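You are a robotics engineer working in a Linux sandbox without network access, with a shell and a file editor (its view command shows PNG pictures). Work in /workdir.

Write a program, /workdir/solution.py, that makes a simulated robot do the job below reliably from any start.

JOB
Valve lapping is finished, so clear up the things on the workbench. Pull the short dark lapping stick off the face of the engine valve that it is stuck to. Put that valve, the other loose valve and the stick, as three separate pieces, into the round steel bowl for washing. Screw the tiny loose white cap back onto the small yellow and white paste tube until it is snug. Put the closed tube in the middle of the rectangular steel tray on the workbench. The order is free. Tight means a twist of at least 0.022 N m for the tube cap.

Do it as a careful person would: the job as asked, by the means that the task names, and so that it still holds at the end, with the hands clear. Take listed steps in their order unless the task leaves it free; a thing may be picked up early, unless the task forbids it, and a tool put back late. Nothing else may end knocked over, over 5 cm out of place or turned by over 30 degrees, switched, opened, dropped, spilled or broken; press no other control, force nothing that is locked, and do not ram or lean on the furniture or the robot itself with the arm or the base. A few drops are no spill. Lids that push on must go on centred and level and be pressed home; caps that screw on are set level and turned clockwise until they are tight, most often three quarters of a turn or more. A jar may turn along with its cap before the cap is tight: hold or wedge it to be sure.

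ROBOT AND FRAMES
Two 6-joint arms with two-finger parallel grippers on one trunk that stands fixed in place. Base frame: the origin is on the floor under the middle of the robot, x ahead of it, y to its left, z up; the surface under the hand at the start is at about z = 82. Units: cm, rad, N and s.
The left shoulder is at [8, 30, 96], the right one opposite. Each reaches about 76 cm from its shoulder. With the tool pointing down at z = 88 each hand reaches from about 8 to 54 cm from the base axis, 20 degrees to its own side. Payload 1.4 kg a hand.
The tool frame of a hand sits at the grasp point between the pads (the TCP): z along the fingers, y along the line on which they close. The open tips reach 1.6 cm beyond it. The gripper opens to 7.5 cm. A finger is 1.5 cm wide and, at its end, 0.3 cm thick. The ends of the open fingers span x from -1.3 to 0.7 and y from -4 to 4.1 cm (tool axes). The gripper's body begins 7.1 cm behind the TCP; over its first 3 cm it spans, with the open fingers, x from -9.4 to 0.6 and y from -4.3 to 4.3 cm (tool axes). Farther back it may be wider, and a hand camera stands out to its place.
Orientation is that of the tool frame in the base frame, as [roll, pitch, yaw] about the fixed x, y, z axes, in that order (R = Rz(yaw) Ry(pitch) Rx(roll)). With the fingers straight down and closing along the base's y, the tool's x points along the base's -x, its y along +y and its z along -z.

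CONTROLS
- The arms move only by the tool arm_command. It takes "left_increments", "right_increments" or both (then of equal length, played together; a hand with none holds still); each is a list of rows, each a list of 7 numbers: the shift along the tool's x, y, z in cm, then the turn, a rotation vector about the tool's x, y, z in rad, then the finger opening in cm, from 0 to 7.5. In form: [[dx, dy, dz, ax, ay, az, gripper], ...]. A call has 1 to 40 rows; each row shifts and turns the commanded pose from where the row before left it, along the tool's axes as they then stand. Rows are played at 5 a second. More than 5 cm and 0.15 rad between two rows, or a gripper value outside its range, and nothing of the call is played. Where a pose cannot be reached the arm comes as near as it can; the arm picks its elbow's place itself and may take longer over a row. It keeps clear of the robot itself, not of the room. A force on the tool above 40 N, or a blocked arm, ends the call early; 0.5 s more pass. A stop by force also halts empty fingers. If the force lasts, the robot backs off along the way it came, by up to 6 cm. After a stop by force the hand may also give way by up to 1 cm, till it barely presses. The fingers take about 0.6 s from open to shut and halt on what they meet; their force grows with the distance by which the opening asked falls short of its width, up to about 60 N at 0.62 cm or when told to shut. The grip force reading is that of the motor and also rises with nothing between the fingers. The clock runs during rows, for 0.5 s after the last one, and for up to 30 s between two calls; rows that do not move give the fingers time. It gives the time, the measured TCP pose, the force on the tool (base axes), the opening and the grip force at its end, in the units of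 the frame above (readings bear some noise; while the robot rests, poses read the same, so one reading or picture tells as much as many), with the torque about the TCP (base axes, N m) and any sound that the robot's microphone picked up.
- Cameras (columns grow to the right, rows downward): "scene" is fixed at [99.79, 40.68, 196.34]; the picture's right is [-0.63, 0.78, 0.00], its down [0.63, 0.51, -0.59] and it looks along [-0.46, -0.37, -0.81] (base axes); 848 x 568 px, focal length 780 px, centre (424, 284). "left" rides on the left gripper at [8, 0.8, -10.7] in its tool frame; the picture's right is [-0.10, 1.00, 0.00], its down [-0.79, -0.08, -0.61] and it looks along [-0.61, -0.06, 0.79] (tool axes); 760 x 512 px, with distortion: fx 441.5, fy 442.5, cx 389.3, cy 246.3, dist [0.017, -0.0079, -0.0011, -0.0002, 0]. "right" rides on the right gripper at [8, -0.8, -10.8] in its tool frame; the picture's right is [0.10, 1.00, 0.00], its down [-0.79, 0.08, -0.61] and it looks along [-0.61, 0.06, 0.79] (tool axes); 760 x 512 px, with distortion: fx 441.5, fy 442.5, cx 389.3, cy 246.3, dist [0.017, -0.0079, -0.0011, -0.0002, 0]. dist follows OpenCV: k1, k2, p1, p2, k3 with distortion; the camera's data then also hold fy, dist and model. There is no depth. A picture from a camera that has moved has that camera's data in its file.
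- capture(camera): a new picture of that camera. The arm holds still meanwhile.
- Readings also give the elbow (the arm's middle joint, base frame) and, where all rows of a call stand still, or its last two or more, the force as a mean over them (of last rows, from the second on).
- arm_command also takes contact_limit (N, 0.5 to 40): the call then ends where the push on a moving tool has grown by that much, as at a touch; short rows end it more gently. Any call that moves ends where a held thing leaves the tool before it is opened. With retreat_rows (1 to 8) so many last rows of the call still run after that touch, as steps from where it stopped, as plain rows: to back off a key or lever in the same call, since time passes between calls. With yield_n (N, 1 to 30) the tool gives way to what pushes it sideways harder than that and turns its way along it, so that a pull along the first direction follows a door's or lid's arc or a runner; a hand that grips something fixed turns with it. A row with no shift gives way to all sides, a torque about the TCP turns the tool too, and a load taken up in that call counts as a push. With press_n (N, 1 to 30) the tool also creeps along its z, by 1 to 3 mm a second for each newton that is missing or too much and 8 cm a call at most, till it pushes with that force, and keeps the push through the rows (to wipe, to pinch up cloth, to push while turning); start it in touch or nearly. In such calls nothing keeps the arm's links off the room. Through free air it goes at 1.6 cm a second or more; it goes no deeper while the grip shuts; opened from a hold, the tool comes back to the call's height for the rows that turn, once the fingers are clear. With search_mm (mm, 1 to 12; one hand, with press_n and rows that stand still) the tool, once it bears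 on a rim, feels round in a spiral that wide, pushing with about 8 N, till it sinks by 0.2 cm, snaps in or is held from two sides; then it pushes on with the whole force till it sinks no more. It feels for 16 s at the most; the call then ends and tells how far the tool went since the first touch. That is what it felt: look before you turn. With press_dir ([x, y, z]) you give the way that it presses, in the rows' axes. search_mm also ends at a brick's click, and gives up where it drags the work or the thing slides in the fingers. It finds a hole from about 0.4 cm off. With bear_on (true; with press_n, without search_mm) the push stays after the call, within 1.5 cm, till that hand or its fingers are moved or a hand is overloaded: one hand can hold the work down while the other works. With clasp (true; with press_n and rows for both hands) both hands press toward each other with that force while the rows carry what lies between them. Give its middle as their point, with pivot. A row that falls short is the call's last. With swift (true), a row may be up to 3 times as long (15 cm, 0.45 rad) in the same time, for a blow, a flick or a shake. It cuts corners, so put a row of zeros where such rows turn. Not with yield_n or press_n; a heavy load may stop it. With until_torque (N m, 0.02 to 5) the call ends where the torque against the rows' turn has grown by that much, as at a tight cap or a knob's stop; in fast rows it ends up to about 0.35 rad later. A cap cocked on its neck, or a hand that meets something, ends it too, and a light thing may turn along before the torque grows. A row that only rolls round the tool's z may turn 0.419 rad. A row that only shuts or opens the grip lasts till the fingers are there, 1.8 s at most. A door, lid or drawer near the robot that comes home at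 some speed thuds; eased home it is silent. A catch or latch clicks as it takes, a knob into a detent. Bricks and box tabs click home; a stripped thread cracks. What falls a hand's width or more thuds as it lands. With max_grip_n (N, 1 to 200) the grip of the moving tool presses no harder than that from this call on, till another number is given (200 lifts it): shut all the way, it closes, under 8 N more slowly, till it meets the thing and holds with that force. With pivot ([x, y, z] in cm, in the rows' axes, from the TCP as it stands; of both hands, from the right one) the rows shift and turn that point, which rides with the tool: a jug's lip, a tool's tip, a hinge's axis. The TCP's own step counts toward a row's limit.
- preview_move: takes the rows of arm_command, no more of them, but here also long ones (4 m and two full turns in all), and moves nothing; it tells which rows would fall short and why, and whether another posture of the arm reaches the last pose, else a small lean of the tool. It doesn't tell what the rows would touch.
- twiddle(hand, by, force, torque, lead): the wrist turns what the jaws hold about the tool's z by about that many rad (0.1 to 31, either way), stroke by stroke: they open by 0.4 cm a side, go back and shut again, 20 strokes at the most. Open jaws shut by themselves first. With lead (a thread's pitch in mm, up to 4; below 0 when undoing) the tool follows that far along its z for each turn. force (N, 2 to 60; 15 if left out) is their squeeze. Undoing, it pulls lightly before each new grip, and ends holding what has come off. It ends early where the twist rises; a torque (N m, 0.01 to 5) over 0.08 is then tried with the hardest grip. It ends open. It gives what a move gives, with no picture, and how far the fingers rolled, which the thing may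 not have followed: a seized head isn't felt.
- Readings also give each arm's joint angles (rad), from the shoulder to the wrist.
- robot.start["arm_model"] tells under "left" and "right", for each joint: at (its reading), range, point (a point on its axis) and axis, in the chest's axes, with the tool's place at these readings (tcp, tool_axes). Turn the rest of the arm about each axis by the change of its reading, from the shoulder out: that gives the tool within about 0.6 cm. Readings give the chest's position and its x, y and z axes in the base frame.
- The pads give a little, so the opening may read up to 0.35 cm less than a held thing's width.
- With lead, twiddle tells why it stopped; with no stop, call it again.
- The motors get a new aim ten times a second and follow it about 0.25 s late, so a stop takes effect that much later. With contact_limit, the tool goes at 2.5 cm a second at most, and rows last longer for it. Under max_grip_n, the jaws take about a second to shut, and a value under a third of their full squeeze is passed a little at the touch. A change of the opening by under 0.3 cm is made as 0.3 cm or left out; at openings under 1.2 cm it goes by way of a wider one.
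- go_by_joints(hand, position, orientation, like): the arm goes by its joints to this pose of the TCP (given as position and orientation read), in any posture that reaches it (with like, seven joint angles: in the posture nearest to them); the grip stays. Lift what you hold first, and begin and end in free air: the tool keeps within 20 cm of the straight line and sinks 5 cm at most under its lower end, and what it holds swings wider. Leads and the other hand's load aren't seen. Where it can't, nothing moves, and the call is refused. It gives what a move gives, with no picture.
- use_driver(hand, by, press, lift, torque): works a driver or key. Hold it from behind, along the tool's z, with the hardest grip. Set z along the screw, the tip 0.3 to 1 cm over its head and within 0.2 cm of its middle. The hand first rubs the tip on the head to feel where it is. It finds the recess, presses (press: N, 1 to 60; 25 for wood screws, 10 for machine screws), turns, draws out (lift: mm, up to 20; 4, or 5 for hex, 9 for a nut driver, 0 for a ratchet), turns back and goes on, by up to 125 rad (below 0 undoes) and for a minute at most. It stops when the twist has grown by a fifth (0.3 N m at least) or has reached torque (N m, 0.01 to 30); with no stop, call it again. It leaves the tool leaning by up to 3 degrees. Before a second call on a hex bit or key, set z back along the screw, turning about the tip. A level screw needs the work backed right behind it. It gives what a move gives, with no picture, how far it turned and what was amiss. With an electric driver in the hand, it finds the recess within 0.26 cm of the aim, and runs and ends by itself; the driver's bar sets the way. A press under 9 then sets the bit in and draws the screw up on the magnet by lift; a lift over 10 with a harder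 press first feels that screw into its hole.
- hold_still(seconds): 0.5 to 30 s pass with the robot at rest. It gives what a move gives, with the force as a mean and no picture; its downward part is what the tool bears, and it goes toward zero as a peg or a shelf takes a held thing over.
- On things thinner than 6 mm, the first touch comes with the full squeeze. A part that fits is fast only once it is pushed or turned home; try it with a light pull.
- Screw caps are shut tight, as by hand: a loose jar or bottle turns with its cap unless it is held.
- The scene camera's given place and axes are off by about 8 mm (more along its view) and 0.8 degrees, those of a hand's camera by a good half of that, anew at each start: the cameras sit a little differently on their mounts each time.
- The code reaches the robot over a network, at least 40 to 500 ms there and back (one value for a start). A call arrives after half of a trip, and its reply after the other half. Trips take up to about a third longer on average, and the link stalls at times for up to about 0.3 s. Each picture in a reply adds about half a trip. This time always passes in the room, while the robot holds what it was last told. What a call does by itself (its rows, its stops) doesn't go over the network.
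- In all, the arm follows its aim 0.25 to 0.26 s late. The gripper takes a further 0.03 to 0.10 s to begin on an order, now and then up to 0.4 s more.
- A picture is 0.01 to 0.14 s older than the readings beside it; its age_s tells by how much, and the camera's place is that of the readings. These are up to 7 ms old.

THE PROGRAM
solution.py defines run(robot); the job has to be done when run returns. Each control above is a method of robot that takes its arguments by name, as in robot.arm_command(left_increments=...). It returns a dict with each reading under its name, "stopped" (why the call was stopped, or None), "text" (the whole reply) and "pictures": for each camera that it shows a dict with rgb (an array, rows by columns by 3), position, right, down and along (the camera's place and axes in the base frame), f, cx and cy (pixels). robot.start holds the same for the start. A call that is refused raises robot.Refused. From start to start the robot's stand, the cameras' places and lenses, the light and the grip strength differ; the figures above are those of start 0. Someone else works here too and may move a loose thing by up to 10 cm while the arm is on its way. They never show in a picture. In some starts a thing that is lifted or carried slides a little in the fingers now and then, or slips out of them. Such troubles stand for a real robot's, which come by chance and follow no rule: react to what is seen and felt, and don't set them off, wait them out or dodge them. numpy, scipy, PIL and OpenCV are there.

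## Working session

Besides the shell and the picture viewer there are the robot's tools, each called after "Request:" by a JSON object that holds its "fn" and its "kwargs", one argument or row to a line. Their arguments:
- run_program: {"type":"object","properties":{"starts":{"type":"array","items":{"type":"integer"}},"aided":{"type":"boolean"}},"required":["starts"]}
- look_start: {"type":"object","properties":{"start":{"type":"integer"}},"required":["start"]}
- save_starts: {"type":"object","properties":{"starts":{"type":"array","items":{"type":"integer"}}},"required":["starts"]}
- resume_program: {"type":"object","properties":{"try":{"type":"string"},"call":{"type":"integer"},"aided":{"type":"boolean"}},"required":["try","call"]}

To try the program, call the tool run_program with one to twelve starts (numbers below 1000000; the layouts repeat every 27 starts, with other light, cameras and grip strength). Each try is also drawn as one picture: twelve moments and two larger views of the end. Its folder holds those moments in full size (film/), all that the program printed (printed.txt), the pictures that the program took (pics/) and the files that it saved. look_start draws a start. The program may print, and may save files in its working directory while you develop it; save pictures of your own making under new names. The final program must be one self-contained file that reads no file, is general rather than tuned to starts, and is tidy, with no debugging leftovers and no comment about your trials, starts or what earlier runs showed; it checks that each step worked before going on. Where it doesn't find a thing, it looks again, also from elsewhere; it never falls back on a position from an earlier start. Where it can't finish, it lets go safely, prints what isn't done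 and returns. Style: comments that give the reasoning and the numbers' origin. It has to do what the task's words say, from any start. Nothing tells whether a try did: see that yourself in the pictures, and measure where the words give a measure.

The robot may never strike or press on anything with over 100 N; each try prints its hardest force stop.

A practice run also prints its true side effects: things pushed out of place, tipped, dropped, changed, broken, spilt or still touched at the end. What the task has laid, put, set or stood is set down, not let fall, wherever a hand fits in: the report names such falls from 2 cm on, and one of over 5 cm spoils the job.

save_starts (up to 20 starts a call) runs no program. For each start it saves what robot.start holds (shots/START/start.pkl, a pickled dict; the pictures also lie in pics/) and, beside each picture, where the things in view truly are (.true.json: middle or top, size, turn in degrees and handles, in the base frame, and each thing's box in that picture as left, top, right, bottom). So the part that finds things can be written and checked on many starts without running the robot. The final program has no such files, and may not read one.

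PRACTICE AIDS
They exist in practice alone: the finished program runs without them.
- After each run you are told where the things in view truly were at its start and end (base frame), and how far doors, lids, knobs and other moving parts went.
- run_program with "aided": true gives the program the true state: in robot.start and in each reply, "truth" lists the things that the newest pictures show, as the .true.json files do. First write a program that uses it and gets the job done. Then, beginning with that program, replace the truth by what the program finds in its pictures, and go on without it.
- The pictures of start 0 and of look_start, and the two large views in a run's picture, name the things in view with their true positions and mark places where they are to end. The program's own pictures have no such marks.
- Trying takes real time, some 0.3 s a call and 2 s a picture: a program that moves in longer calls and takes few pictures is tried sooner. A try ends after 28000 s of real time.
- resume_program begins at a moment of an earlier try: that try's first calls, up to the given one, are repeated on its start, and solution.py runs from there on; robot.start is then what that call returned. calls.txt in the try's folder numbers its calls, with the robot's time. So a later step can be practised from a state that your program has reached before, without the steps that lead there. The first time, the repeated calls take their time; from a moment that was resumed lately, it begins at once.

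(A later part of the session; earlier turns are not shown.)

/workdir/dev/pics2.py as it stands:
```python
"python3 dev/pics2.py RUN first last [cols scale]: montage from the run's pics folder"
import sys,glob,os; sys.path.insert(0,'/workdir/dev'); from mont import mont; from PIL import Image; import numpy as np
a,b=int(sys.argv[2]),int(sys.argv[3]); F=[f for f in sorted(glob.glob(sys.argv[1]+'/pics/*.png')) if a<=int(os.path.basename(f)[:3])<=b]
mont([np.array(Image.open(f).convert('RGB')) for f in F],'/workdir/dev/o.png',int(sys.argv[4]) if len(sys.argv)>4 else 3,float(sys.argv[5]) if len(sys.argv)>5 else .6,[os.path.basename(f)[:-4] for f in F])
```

Request:
{"fn": "run_program", "kwargs": {
  "starts": [600,601,602,603,604,605,606,607,608,609]
}}

```text
start 600: the program ran to its end; ended at 544 s after 206 calls; force stops 0; side effects: none; picture: runs/045_start600/film.png
truly, at the start (base frame, cm): intake valve middle [51.9, 5.4, 83.5], turned -90.0 degrees; steel wash bowl middle [63.0, 18.0, 85.0], turned -90.0 degrees; exhaust valve middle [47.9, 15.2, 82.6], turned 148.0 degrees; lapping stick middle [45.9, 8.2, 82.9], turned -90.0 degrees; valve paste tube middle [45.0, -16.1, 82.9], turned 90.0 degrees; small steel tray middle [61.0, -22.0, 84.0], turned -90.0 degrees; wire brush middle [42.4, -48.6, 82.8], turned -90.0 degrees; tube cap middle [45.0, 0.0, 82.4], turned -90.0 degrees; paint brush middle [65.0, -48.0, 82.7], turned -70.0 degrees; cotton rag middle [67.8, 57.6, 82.1], its own corners [[57.0, 68.3, 82.2], [57.1, 46.7, 82.2], [78.9, 46.8, 82.1], [78.5, 68.8, 82.2]], 98% lying open
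truly, at the end (base frame, cm): intake valve middle [63.1, 16.1, 83.1], turned -94.0 degrees; steel wash bowl middle [63.0, 18.0, 85.0], turned -90.0 degrees; exhaust valve middle [62.8, 20.2, 83.1], turned -126.0 degrees; lapping stick middle [63.4, 18.2, 83.2], turned -96.0 degrees; valve paste tube middle [61.7, -21.9, 83.1], turned 18.0 degrees; small steel tray middle [61.0, -22.0, 84.0], turned -90.0 degrees; wire brush middle [42.4, -48.6, 82.8], turned -90.0 degrees; tube cap middle [58.7, -22.3, 83.2], turned -82.0 degrees; right workbench drawer middle [49.7, -31.8, 67.0], slid to 0.0 (shut 0.0, open 32.0); left workbench drawer middle [49.7, 26.7, 67.0], slid to 0.0 (shut 0.0, open 32.0); paint brush middle [65.0, -48.0, 82.7], turned -70.0 degrees
truly, parts that move: left workbench drawer slides from 0 (shut) to 320 (open) mm: 0 at the start, 0 to 0 on the way, 0 at the end; right workbench drawer slides from 0 (shut) to 320 (open) mm: 0 at the start, 0 to 0 on the way, 0 at the end
The job is done.

start 601: the program ran to its end; ended at 501 s after 206 calls; force stops 0; side effects: none; picture: runs/045_start601/film.png
truly, at the start (base frame, cm): intake valve middle [51.9, 15.4, 83.5], turned -90.0 degrees; steel wash bowl middle [63.0, 28.0, 85.0], turned -90.0 degrees; exhaust valve middle [47.9, 25.2, 82.6], turned 148.0 degrees; lapping stick middle [45.9, 18.2, 82.9], turned -90.0 degrees; valve paste tube middle [45.0, -6.1, 82.9], turned 90.0 degrees; small steel tray middle [61.0, -12.0, 84.0], turned -90.0 degrees; wire brush middle [42.4, -38.6, 82.8], turned -90.0 degrees; tube cap middle [45.0, 10.0, 82.4], turned -90.0 degrees; paint brush middle [65.0, -38.0, 82.7], turned -70.0 degrees
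truly, at the end (base frame, cm): intake valve middle [63.6, 25.8, 83.2], turned -87.0 degrees; steel wash bowl middle [63.0, 28.0, 85.0], turned -90.0 degrees; exhaust valve middle [64.2, 29.6, 83.0], turned 47.0 degrees; lapping stick middle [63.6, 27.6, 83.2], turned 81.0 degrees; valve paste tube middle [60.7, -11.7, 83.1], turned 128.0 degrees; small steel tray middle [61.0, -12.0, 84.0], turned -90.0 degrees; wire brush middle [42.4, -38.6, 82.8], turned -90.0 degrees; right workbench drawer middle [49.7, -21.8, 67.0], slid to 0.0 (shut 0.0, open 32.0); tube cap middle [62.1, -14.3, 83.2], turned -136.0 degrees; paint brush middle [65.0, -38.0, 82.7], turned -70.0 degrees
truly, parts that move: left workbench drawer slides from 0 (shut) to 320 (open) mm: 0 at the start, 0 to 0 on the way, 0 at the end; right workbench drawer slides from 0 (shut) to 320 (open) mm: 0 at the start, 0 to 0 on the way, 0 at the end
The job is done.

start 602: the program ran to its end; ended at 475 s after 207 calls; force stops 0; side effects: none; picture: runs/045_start602/film.png
truly, at the start (base frame, cm): intake valve middle [46.9, 10.4, 83.5], turned -90.0 degrees; steel wash bowl middle [58.0, 23.0, 85.0], turned -90.0 degrees; exhaust valve middle [42.9, 20.2, 82.6], turned 148.0 degrees; lapping stick middle [40.9, 13.2, 82.9], turned -90.0 degrees; valve paste tube middle [40.0, -11.1, 82.9], turned 90.0 degrees; small steel tray middle [56.0, -17.0, 84.0], turned -90.0 degrees; wire brush middle [37.4, -43.6, 82.8], turned -90.0 degrees; paint brush middle [60.0, -43.0, 82.7], turned -70.0 degrees; tube cap middle [40.0, 5.0, 82.4], turned -90.0 degrees; cotton rag middle [62.8, 62.6, 82.1], its own corners [[52.0, 73.3, 82.2], [52.1, 51.7, 82.2], [73.9, 51.8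, 82.1], [73.5, 73.8, 82.2]], 98% lying open
truly, at the end (base frame, cm): intake valve middle [58.3, 20.8, 83.1], turned -96.0 degrees; steel wash bowl middle [58.0, 23.0, 85.0], turned -90.0 degrees; exhaust valve middle [59.0, 24.9, 83.0], turned 69.0 degrees; lapping stick middle [58.5, 22.8, 83.2], turned -89.0 degrees; valve paste tube middle [55.8, -17.1, 83.1], turned 127.0 degrees; small steel tray middle [56.0, -17.0, 84.0], turned -90.0 degrees; wire brush middle [37.4, -43.6, 82.8], turned -90.0 degrees; tube cap middle [57.1, -19.7, 83.2], turned -34.0 degrees; right workbench drawer middle [44.7, -26.8, 67.0], slid to 0.0 (shut 0.0, open 32.0); paint brush middle [60.0, -43.0, 82.7], turned -70.0 degrees
truly, parts that move: left workbench drawer slides from 0 (shut) to 320 (open) mm: 0 at the start, 0 to 0 on the way, 0 at the end; right workbench drawer slides from 0 (shut) to 320 (open) mm: 0 at the start, 0 to 0 on the way, 0 at the end
The job is done.

start 603: the program ran to its end; ended at 495 s after 215 calls; force stops 0; side effects: none; picture: runs/045_start603/film.png
truly, at the start (base frame, cm): intake valve middle [51.9, 10.4, 83.5], turned -90.0 degrees; steel wash bowl middle [63.0, 23.0, 85.0], turned -90.0 degrees; exhaust valve middle [47.9, 20.2, 82.6], turned 148.0 degrees; lapping stick middle [45.9, 13.2, 82.9], turned -90.0 degrees; valve paste tube middle [45.0, -11.1, 82.9], turned 90.0 degrees; small steel tray middle [61.0, -17.0, 84.0], turned -90.0 degrees; wire brush middle [42.4, -43.6, 82.8], turned -90.0 degrees; tube cap middle [45.0, 5.0, 82.4], turned -90.0 degrees; paint brush middle [65.0, -43.0, 82.7], turned -70.0 degrees; cotton rag middle [67.8, 62.6, 82.1], its own corners [[57.0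, 73.3, 82.2], [57.1, 51.7, 82.2], [78.9, 51.8, 82.1], [78.5, 73.8, 82.2]], 98% lying open
truly, at the end (base frame, cm): steel wash bowl middle [63.0, 23.0, 85.0], turned -90.0 degrees; exhaust valve middle [63.6, 25.2, 83.0], turned 56.0 degrees; lapping stick middle [63.7, 23.6, 83.1], turned -95.0 degrees; valve paste tube middle [61.2, -17.4, 83.1], turned -82.0 degrees; small steel tray middle [60.9, -17.0, 84.0], turned -90.0 degrees; wire brush middle [42.4, -43.6, 82.8], turned -90.0 degrees; right workbench drawer middle [49.7, -26.8, 67.0], slid to 0.0 (shut 0.0, open 32.0); left workbench drawer middle [49.7, 31.7, 67.0], slid to 0.0 (shut 0.0, open 32.0); tube cap middle [61.3, -14.5, 83.2], turned -2.0 degrees; paint brush middle [65.0, -43.0, 82.7], turned -70.0 degrees
truly, parts that move: left workbench drawer slides from 0 (shut) to 320 (open) mm: 0 at the start, 0 to 0 on the way, 0 at the end; right workbench drawer slides from 0 (shut) to 320 (open) mm: 0 at the start, 0 to 0 on the way, 0 at the end
The job is done.

start 604: the program ran to its end; ended at 475 s after 211 calls; force stops 0; side effects: none; picture: runs/045_start604/film.png
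truly, at the start (base frame, cm): intake valve middle [46.9, 5.4, 83.5], turned -90.0 degrees; steel wash bowl middle [58.0, 18.0, 85.0], turned -90.0 degrees; exhaust valve middle [42.9, 15.2, 82.6], turned 148.0 degrees; lapping stick middle [40.9, 8.2, 82.9], turned -90.0 degrees; valve paste tube middle [40.0, -16.1, 82.9], turned 90.0 degrees; small steel tray middle [56.0, -22.0, 84.0], turned -90.0 degrees; wire brush middle [37.4, -48.6, 82.8], turned -90.0 degrees; paint brush middle [60.0, -48.0, 82.7], turned -70.0 degrees; tube cap middle [40.0, 0.0, 82.4], turned -90.0 degrees; cotton rag middle [62.8, 57.6, 82.1], its own corners [[52.0, 68.3, 82.2], [52.1, 46.7, 82.2], [73.9, 46.8, 82.1], [73.5, 68.8, 82.2]], 98% lying open
truly, at the end (base frame, cm): intake valve middle [57.7, 15.9, 83.1], turned -98.0 degrees; steel wash bowl middle [58.0, 18.1, 85.0], turned -90.0 degrees; exhaust valve middle [58.4, 20.5, 83.0], turned -134.0 degrees; lapping stick middle [58.1, 18.1, 83.1], turned -89.0 degrees; valve paste tube middle [56.1, -22.4, 83.1], turned -49.0 degrees; small steel tray middle [56.0, -22.0, 84.0], turned -90.0 degrees; wire brush middle [37.4, -48.6, 82.8], turned -90.0 degrees; tube cap middle [54.6, -19.9, 83.2], turned 60.0 degrees; paint brush middle [60.0, -48.0, 82.7], turned -70.0 degrees
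truly, parts that move: left workbench drawer slides from 0 (shut) to 320 (open) mm: 0 at the start, 0 to 0 on the way, 0 at the end; right workbench drawer slides from 0 (shut) to 320 (open) mm: 0 at the start, 0 to 0 on the way, 0 at the end
The job is done.

start 605: the program ran to its end; ended at 660 s after 339 calls; force stops 0; side effects: none; picture: runs/045_start605/film.png
truly, at the start (base frame, cm): intake valve middle [51.9, 5.4, 83.5], turned -90.0 degrees; steel wash bowl middle [63.0, 18.0, 85.0], turned -90.0 degrees; exhaust valve middle [47.9, 15.2, 82.6], turned 148.0 degrees; lapping stick middle [45.9, 8.2, 82.9], turned -90.0 degrees; valve paste tube middle [45.0, -16.1, 82.9], turned 90.0 degrees; small steel tray middle [61.0, -22.0, 84.0], turned -90.0 degrees; wire brush middle [42.4, -48.6, 82.8], turned -90.0 degrees; tube cap middle [45.0, 0.0, 82.4], turned -90.0 degrees; paint brush middle [65.0, -48.0, 82.7], turned -70.0 degrees; cotton rag middle [67.8, 57.6, 82.1], its own corners [[57.0, 68.3, 82.2], [57.1, 46.7, 82.2], [78.9, 46.8, 82.1], [78.5, 68.8, 82.2]], 98% lying open
truly, at the end (base frame, cm): intake valve middle [46.1, 1.3, 82.8], turned -169.0 degrees; steel wash bowl middle [63.0, 18.0, 85.0], turned -90.0 degrees; exhaust valve middle [63.2, 20.0, 83.0], turned -118.0 degrees; lapping stick middle [63.6, 18.1, 83.2], turned 61.0 degrees; valve paste tube middle [61.0, -21.6, 83.1], turned 123.0 degrees; small steel tray middle [61.0, -22.0, 84.0], turned -90.0 degrees; wire brush middle [42.4, -48.6, 82.8], turned -90.0 degrees; tube cap middle [62.1, -24.3, 83.2], turned -156.0 degrees; right workbench drawer middle [49.7, -31.8, 67.0], slid to 0.0 (shut 0.0, open 32.0); left workbench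 drawer middle [49.7, 26.7, 67.0], slid to 0.0 (shut 0.0, open 32.0); paint brush middle [65.0, -48.0, 82.7], turned -70.0 degrees
truly, parts that move: left workbench drawer slides from 0 (shut) to 320 (open) mm: 0 at the start, 0 to 0 on the way, 0 at the end; right workbench drawer slides from 0 (shut) to 320 (open) mm: 0 at the start, 0 to 0 on the way, 0 at the end
Setback: the stick with its valve is not seen clearly in the left hand.
Setback: the stick with its valve is not seen clearly in the left hand.
Setback: the left hand gets no hold of the freed valve.
Setback: the left hand gets no hold of the freed valve.
Setback: the left hand gets no hold of the freed valve.
Setback: the left hand gets no hold of the freed valve.
Setback: the left hand gets no hold of the freed valve.
Not done: the freed valve into the bowl.

start 606: the program ran to its end; ended at 500 s after 200 calls; force stops 0; side effects: none; picture: runs/045_start606/film.png
truly, at the start (base frame, cm): intake valve middle [51.9, 15.4, 83.5], turned -90.0 degrees; steel wash bowl middle [63.0, 28.0, 85.0], turned -90.0 degrees; exhaust valve middle [47.9, 25.2, 82.6], turned 148.0 degrees; lapping stick middle [45.9, 18.2, 82.9], turned -90.0 degrees; valve paste tube middle [45.0, -6.1, 82.9], turned 90.0 degrees; small steel tray middle [61.0, -12.0, 84.0], turned -90.0 degrees; wire brush middle [42.4, -38.6, 82.8], turned -90.0 degrees; tube cap middle [45.0, 10.0, 82.4], turned -90.0 degrees; paint brush middle [65.0, -38.0, 82.7], turned -70.0 degrees
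truly, at the end (base frame, cm): intake valve middle [63.4, 25.8, 83.1], turned -87.0 degrees; steel wash bowl middle [63.0, 28.0, 85.0], turned -90.0 degrees; exhaust valve middle [63.1, 30.1, 83.0], turned -65.0 degrees; lapping stick middle [63.1, 27.8, 83.2], turned 41.0 degrees; valve paste tube middle [61.0, -12.6, 83.1], turned -72.0 degrees; small steel tray middle [61.0, -12.0, 84.0], turned -90.0 degrees; wire brush middle [42.4, -38.6, 82.8], turned -90.0 degrees; right workbench drawer middle [49.7, -21.8, 67.0], slid to 0.0 (shut 0.0, open 32.0); paint brush middle [65.0, -38.0, 82.7], turned -70.0 degrees; tube cap middle [60.6, -9.7, 83.2], turned 27.0 degrees
truly, parts that move: left workbench drawer slides from 0 (shut) to 320 (open) mm: 0 at the start, 0 to 0 on the way, 0 at the end; right workbench drawer slides from 0 (shut) to 320 (open) mm: 0 at the start, 0 to 0 on the way, 0 at the end
The job is done.

start 607: the program ran to its end; ended at 534 s after 217 calls; force stops 0; side effects: none; picture: runs/045_start607/film.png
truly, at the start (base frame, cm): intake valve middle [46.9, 10.4, 83.5], turned -90.0 degrees; steel wash bowl middle [58.0, 23.0, 85.0], turned -90.0 degrees; exhaust valve middle [42.9, 20.2, 82.6], turned 148.0 degrees; lapping stick middle [40.9, 13.2, 82.9], turned -90.0 degrees; valve paste tube middle [40.0, -11.1, 82.9], turned 90.0 degrees; small steel tray middle [56.0, -17.0, 84.0], turned -90.0 degrees; wire brush middle [37.4, -43.6, 82.8], turned -90.0 degrees; paint brush middle [60.0, -43.0, 82.7], turned -70.0 degrees; tube cap middle [40.0, 5.0, 82.4], turned -90.0 degrees; cotton rag middle [62.8, 62.6, 82.1], its own corners [[52.0, 73.3, 82.2], [52.1, 51.7, 82.2], [73.9, 51.8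, 82.1], [73.5, 73.8, 82.2]], 98% lying open
truly, at the end (base frame, cm): intake valve middle [57.9, 20.9, 83.1], turned -107.0 degrees; steel wash bowl middle [58.0, 23.0, 85.0], turned -90.0 degrees; exhaust valve middle [58.8, 25.3, 83.1], turned 68.0 degrees; lapping stick middle [58.5, 23.7, 83.2], turned -97.0 degrees; valve paste tube middle [55.9, -17.1, 83.1], turned 94.0 degrees; small steel tray middle [56.0, -17.0, 84.0], turned -90.0 degrees; wire brush middle [37.4, -43.6, 82.8], turned -90.0 degrees; tube cap middle [55.5, -20.0, 83.2], turned -50.0 degrees; right workbench drawer middle [44.7, -26.8, 67.0], slid to 0.0 (shut 0.0, open 32.0); paint brush middle [60.0, -43.0, 82.7], turned -70.0 degrees
truly, parts that move: left workbench drawer slides from 0 (shut) to 320 (open) mm: 0 at the start, 0 to 0 on the way, 0 at the end; right workbench drawer slides from 0 (shut) to 320 (open) mm: 0 at the start, 0 to 0 on the way, 0 at the end
Setback: the right arm stopped (stopped in row 12 (right hand): the held thing left the tool; the commanded pose is now the measured one).
The job is done.

start 608: the program ran to its end; ended at 497 s after 216 calls; force stops 0; side effects: none; picture: runs/045_start608/film.png
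truly, at the start (base frame, cm): intake valve middle [51.9, 10.4, 83.5], turned -90.0 degrees; steel wash bowl middle [63.0, 23.0, 85.0], turned -90.0 degrees; exhaust valve middle [47.9, 20.2, 82.6], turned 148.0 degrees; lapping stick middle [45.9, 13.2, 82.9], turned -90.0 degrees; valve paste tube middle [45.0, -11.1, 82.9], turned 90.0 degrees; small steel tray middle [61.0, -17.0, 84.0], turned -90.0 degrees; wire brush middle [42.4, -43.6, 82.8], turned -90.0 degrees; tube cap middle [45.0, 5.0, 82.4], turned -90.0 degrees; paint brush middle [65.0, -43.0, 82.7], turned -70.0 degrees; cotton rag middle [67.8, 62.6, 82.1], its own corners [[57.0, 73.3, 82.2], [57.1, 51.7, 82.2], [78.9, 51.8, 82.1], [78.5, 73.8, 82.2]], 98% lying open
truly, at the end (base frame, cm): intake valve middle [62.9, 21.2, 83.1], turned -94.0 degrees; steel wash bowl middle [63.0, 23.0, 85.0], turned -90.0 degrees; exhaust valve middle [63.5, 25.3, 83.1], turned 41.0 degrees; lapping stick middle [63.0, 22.9, 83.2], turned -87.0 degrees; valve paste tube middle [61.5, -17.6, 83.1], turned -82.0 degrees; small steel tray middle [61.0, -17.0, 84.0], turned -90.0 degrees; wire brush middle [42.4, -43.6, 82.8], turned -90.0 degrees; right workbench drawer middle [49.7, -26.8, 67.0], slid to 0.0 (shut 0.0, open 32.0); left workbench drawer middle [49.7, 31.7, 67.0], slid to 0.0 (shut 0.0, open 32.0); tube cap middle [61.6, -14.7, 83.2], turned 176.0 degrees; paint brush middle [65.0, -43.0, 82.7], turned -70.0 degrees
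truly, parts that move: left workbench drawer slides from 0 (shut) to 320 (open) mm: 0 at the start, 0 to 0 on the way, 0 at the end; right workbench drawer slides from 0 (shut) to 320 (open) mm: 0 at the start, 0 to 0 on the way, 0 at the end
The job is done.

start 609: the program ran to its end; ended at 483 s after 218 calls; force stops 0; side effects: none; picture: runs/045_start609/film.png
truly, at the start (base frame, cm): intake valve middle [46.9, 5.4, 83.5], turned -90.0 degrees; steel wash bowl middle [58.0, 18.0, 85.0], turned -90.0 degrees; exhaust valve middle [42.9, 15.2, 82.6], turned 148.0 degrees; lapping stick middle [40.9, 8.2, 82.9], turned -90.0 degrees; valve paste tube middle [40.0, -16.1, 82.9], turned 90.0 degrees; small steel tray middle [56.0, -22.0, 84.0], turned -90.0 degrees; wire brush middle [37.4, -48.6, 82.8], turned -90.0 degrees; paint brush middle [60.0, -48.0, 82.7], turned -70.0 degrees; tube cap middle [40.0, 0.0, 82.4], turned -90.0 degrees; cotton rag middle [62.8, 57.6, 82.1], its own corners [[52.0, 68.3, 82.2], [52.1, 46.7, 82.2], [73.9, 46.8, 82.1], [73.5, 68.8, 82.2]], 98% lying open
truly, at the end (base frame, cm): intake valve middle [57.6, 15.8, 83.1], turned -101.0 degrees; steel wash bowl middle [58.0, 18.0, 85.0], turned -90.0 degrees; exhaust valve middle [58.1, 20.0, 83.0], turned -134.0 degrees; lapping stick middle [58.4, 18.0, 83.2], turned -92.0 degrees; valve paste tube middle [56.4, -22.6, 83.1], turned -87.0 degrees; small steel tray middle [56.0, -22.0, 84.0], turned -90.0 degrees; wire brush middle [37.4, -48.6, 82.8], turned -90.0 degrees; tube cap middle [56.7, -19.7, 83.2], turned 158.0 degrees; paint brush middle [60.0, -48.0, 82.7], turned -70.0 degrees
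truly, parts that move: left workbench drawer slides from 0 (shut) to 320 (open) mm: 0 at the start, 0 to 0 on the way, 0 at the end; right workbench drawer slides from 0 (shut) to 320 (open) mm: 0 at the start, 0 to 0 on the way, 0 at the end
The job is done.
```

```bash
cd /workdir; ls runs/045_start605/pics/*.png | xargs -n1 basename | tr '\n' ' '; timeout 100 python3 dev/pics2.py runs/045_start605 40 135 5 0.38
```

```text
000_left.png 000_right.png 000_scene.png 002_right.png 005_right.png 007_right.png 010_right.png 012_right.png 015_right.png 019_left.png 022_left.png 024_left.png 027_left.png 029_left.png 032_left.png 036_left.png 040_left.png 045_left.png 054_left.png 057_left.png 060_left.png 069_left.png 070_right.png 080_left.png 081_right.png 103_left.png 105_left.png 109_right.png 112_left.png 115_left.png 121_left.png 125_left.png 127_left.png 130_left.png 136_left.png 146_left.png 149_left.png 151_left.png 153_left.png 155_left.png 157_left.png 160_left.png 162_left.png 164_left.png 166_left.png 168_left.png 171_left.png 173_left.png 175_left.png 177_left.png 179_left.png 182_left.png 184_left.png 186_left.png 188_left.png 190_left.png 192_left.png 195_left.png 197_left.png 199_left.png 201_left.png 203_left.png 205_left.png 208_left.png 210_left.png 212_left.png 214_left.png 216_left.png 219_left.png 221_left.png 224_left.png 230_right.png 232_right.png 234_right.png 238_right.png 248_left.png 250_right.png 254_left.png 255_right.png 274_left.png 275_right.png 289_left.png 290_right.png 310_left.png 311_right.png 327_left.png 328_right.png 345_left.png 346_right.png 363_left.png 364_right.png 371_right.png 378_right.png 
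```

View /workdir/dev/o.png

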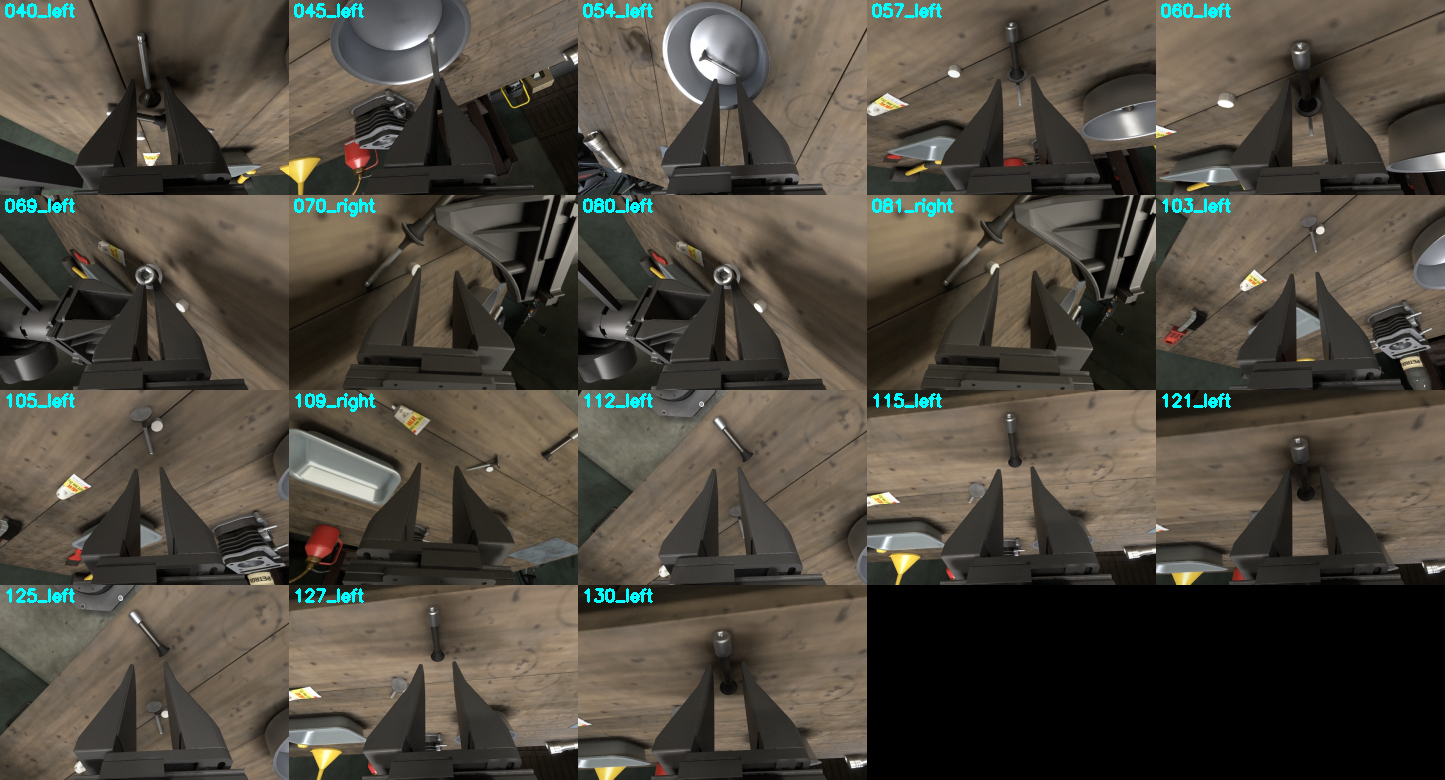

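View /workdir/runs/045_start603/film.png

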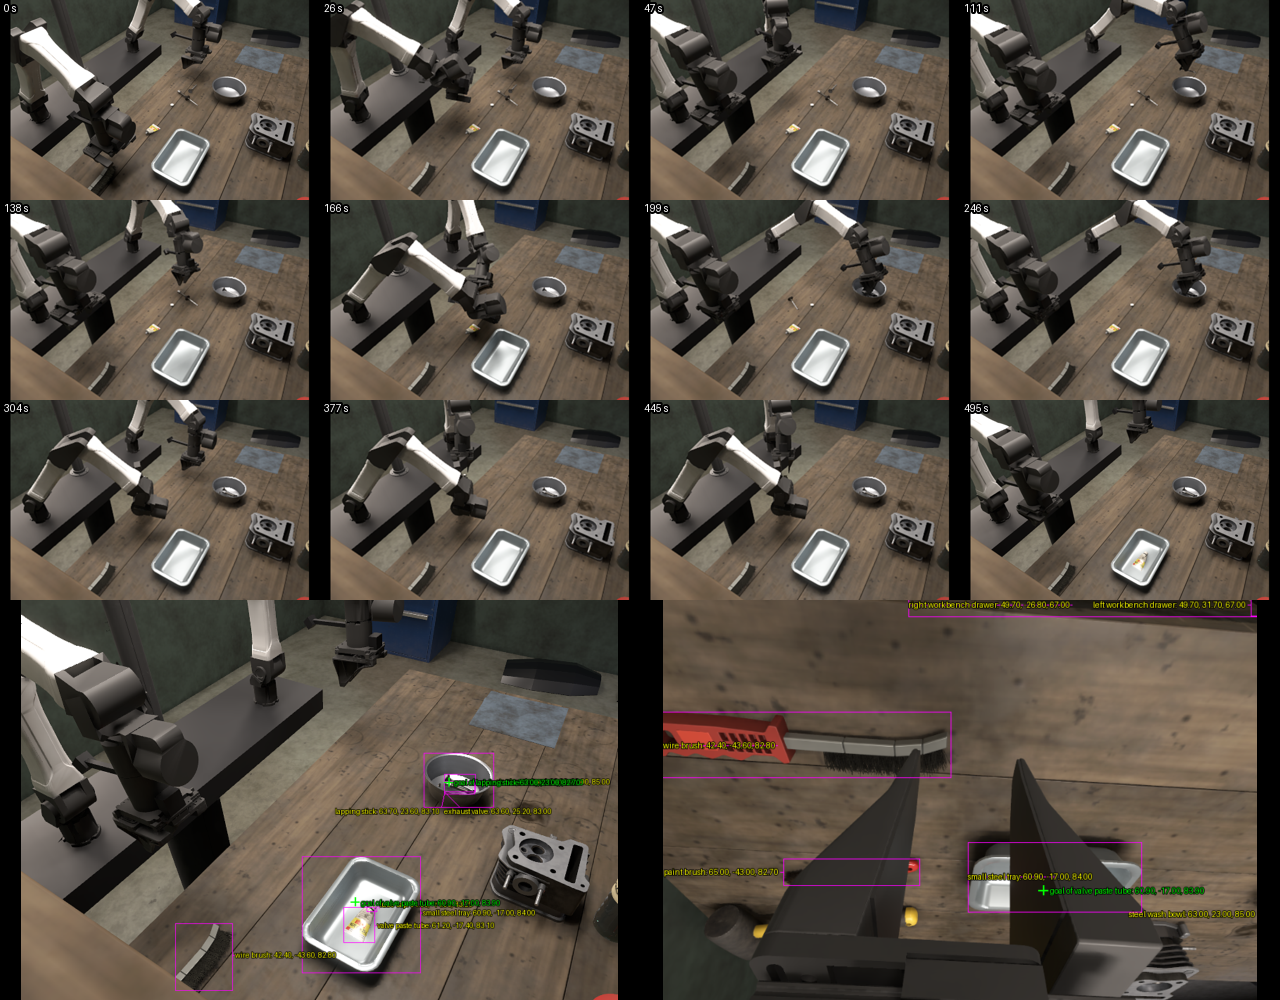

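```bash
cd /workdir && ls runs/045_start603 && ls runs/045_start603/pics | grep png | tail -90 | tr '\n' ' ' && cat runs/045_start603/printed.txt | tail -30
```

```text
calls.txt
film
film.png
pics
printed.txt
solution.py
000_left.png 000_right.png 000_scene.png 002_right.png 005_right.png 007_right.png 010_right.png 012_right.png 015_right.png 019_left.png 022_left.png 024_left.png 027_left.png 029_left.png 032_left.png 036_left.png 041_left.png 046_left.png 056_left.png 059_left.png 062_left.png 071_left.png 072_right.png 074_left.png 075_right.png 080_left.png 081_right.png 094_left.png 102_left.png 105_left.png 107_left.png 111_left.png 116_left.png 124_left.png 127_left.png 130_left.png 136_right.png 141_right.png 150_left.png 151_right.png 154_left.png 155_right.png 168_left.png 170_right.png 180_left.png 181_right.png 191_left.png 192_right.png 204_left.png 205_right.png 221_left.png 222_right.png 232_left.png 233_right.png 238_right.png 247_right.png The job is done.
```

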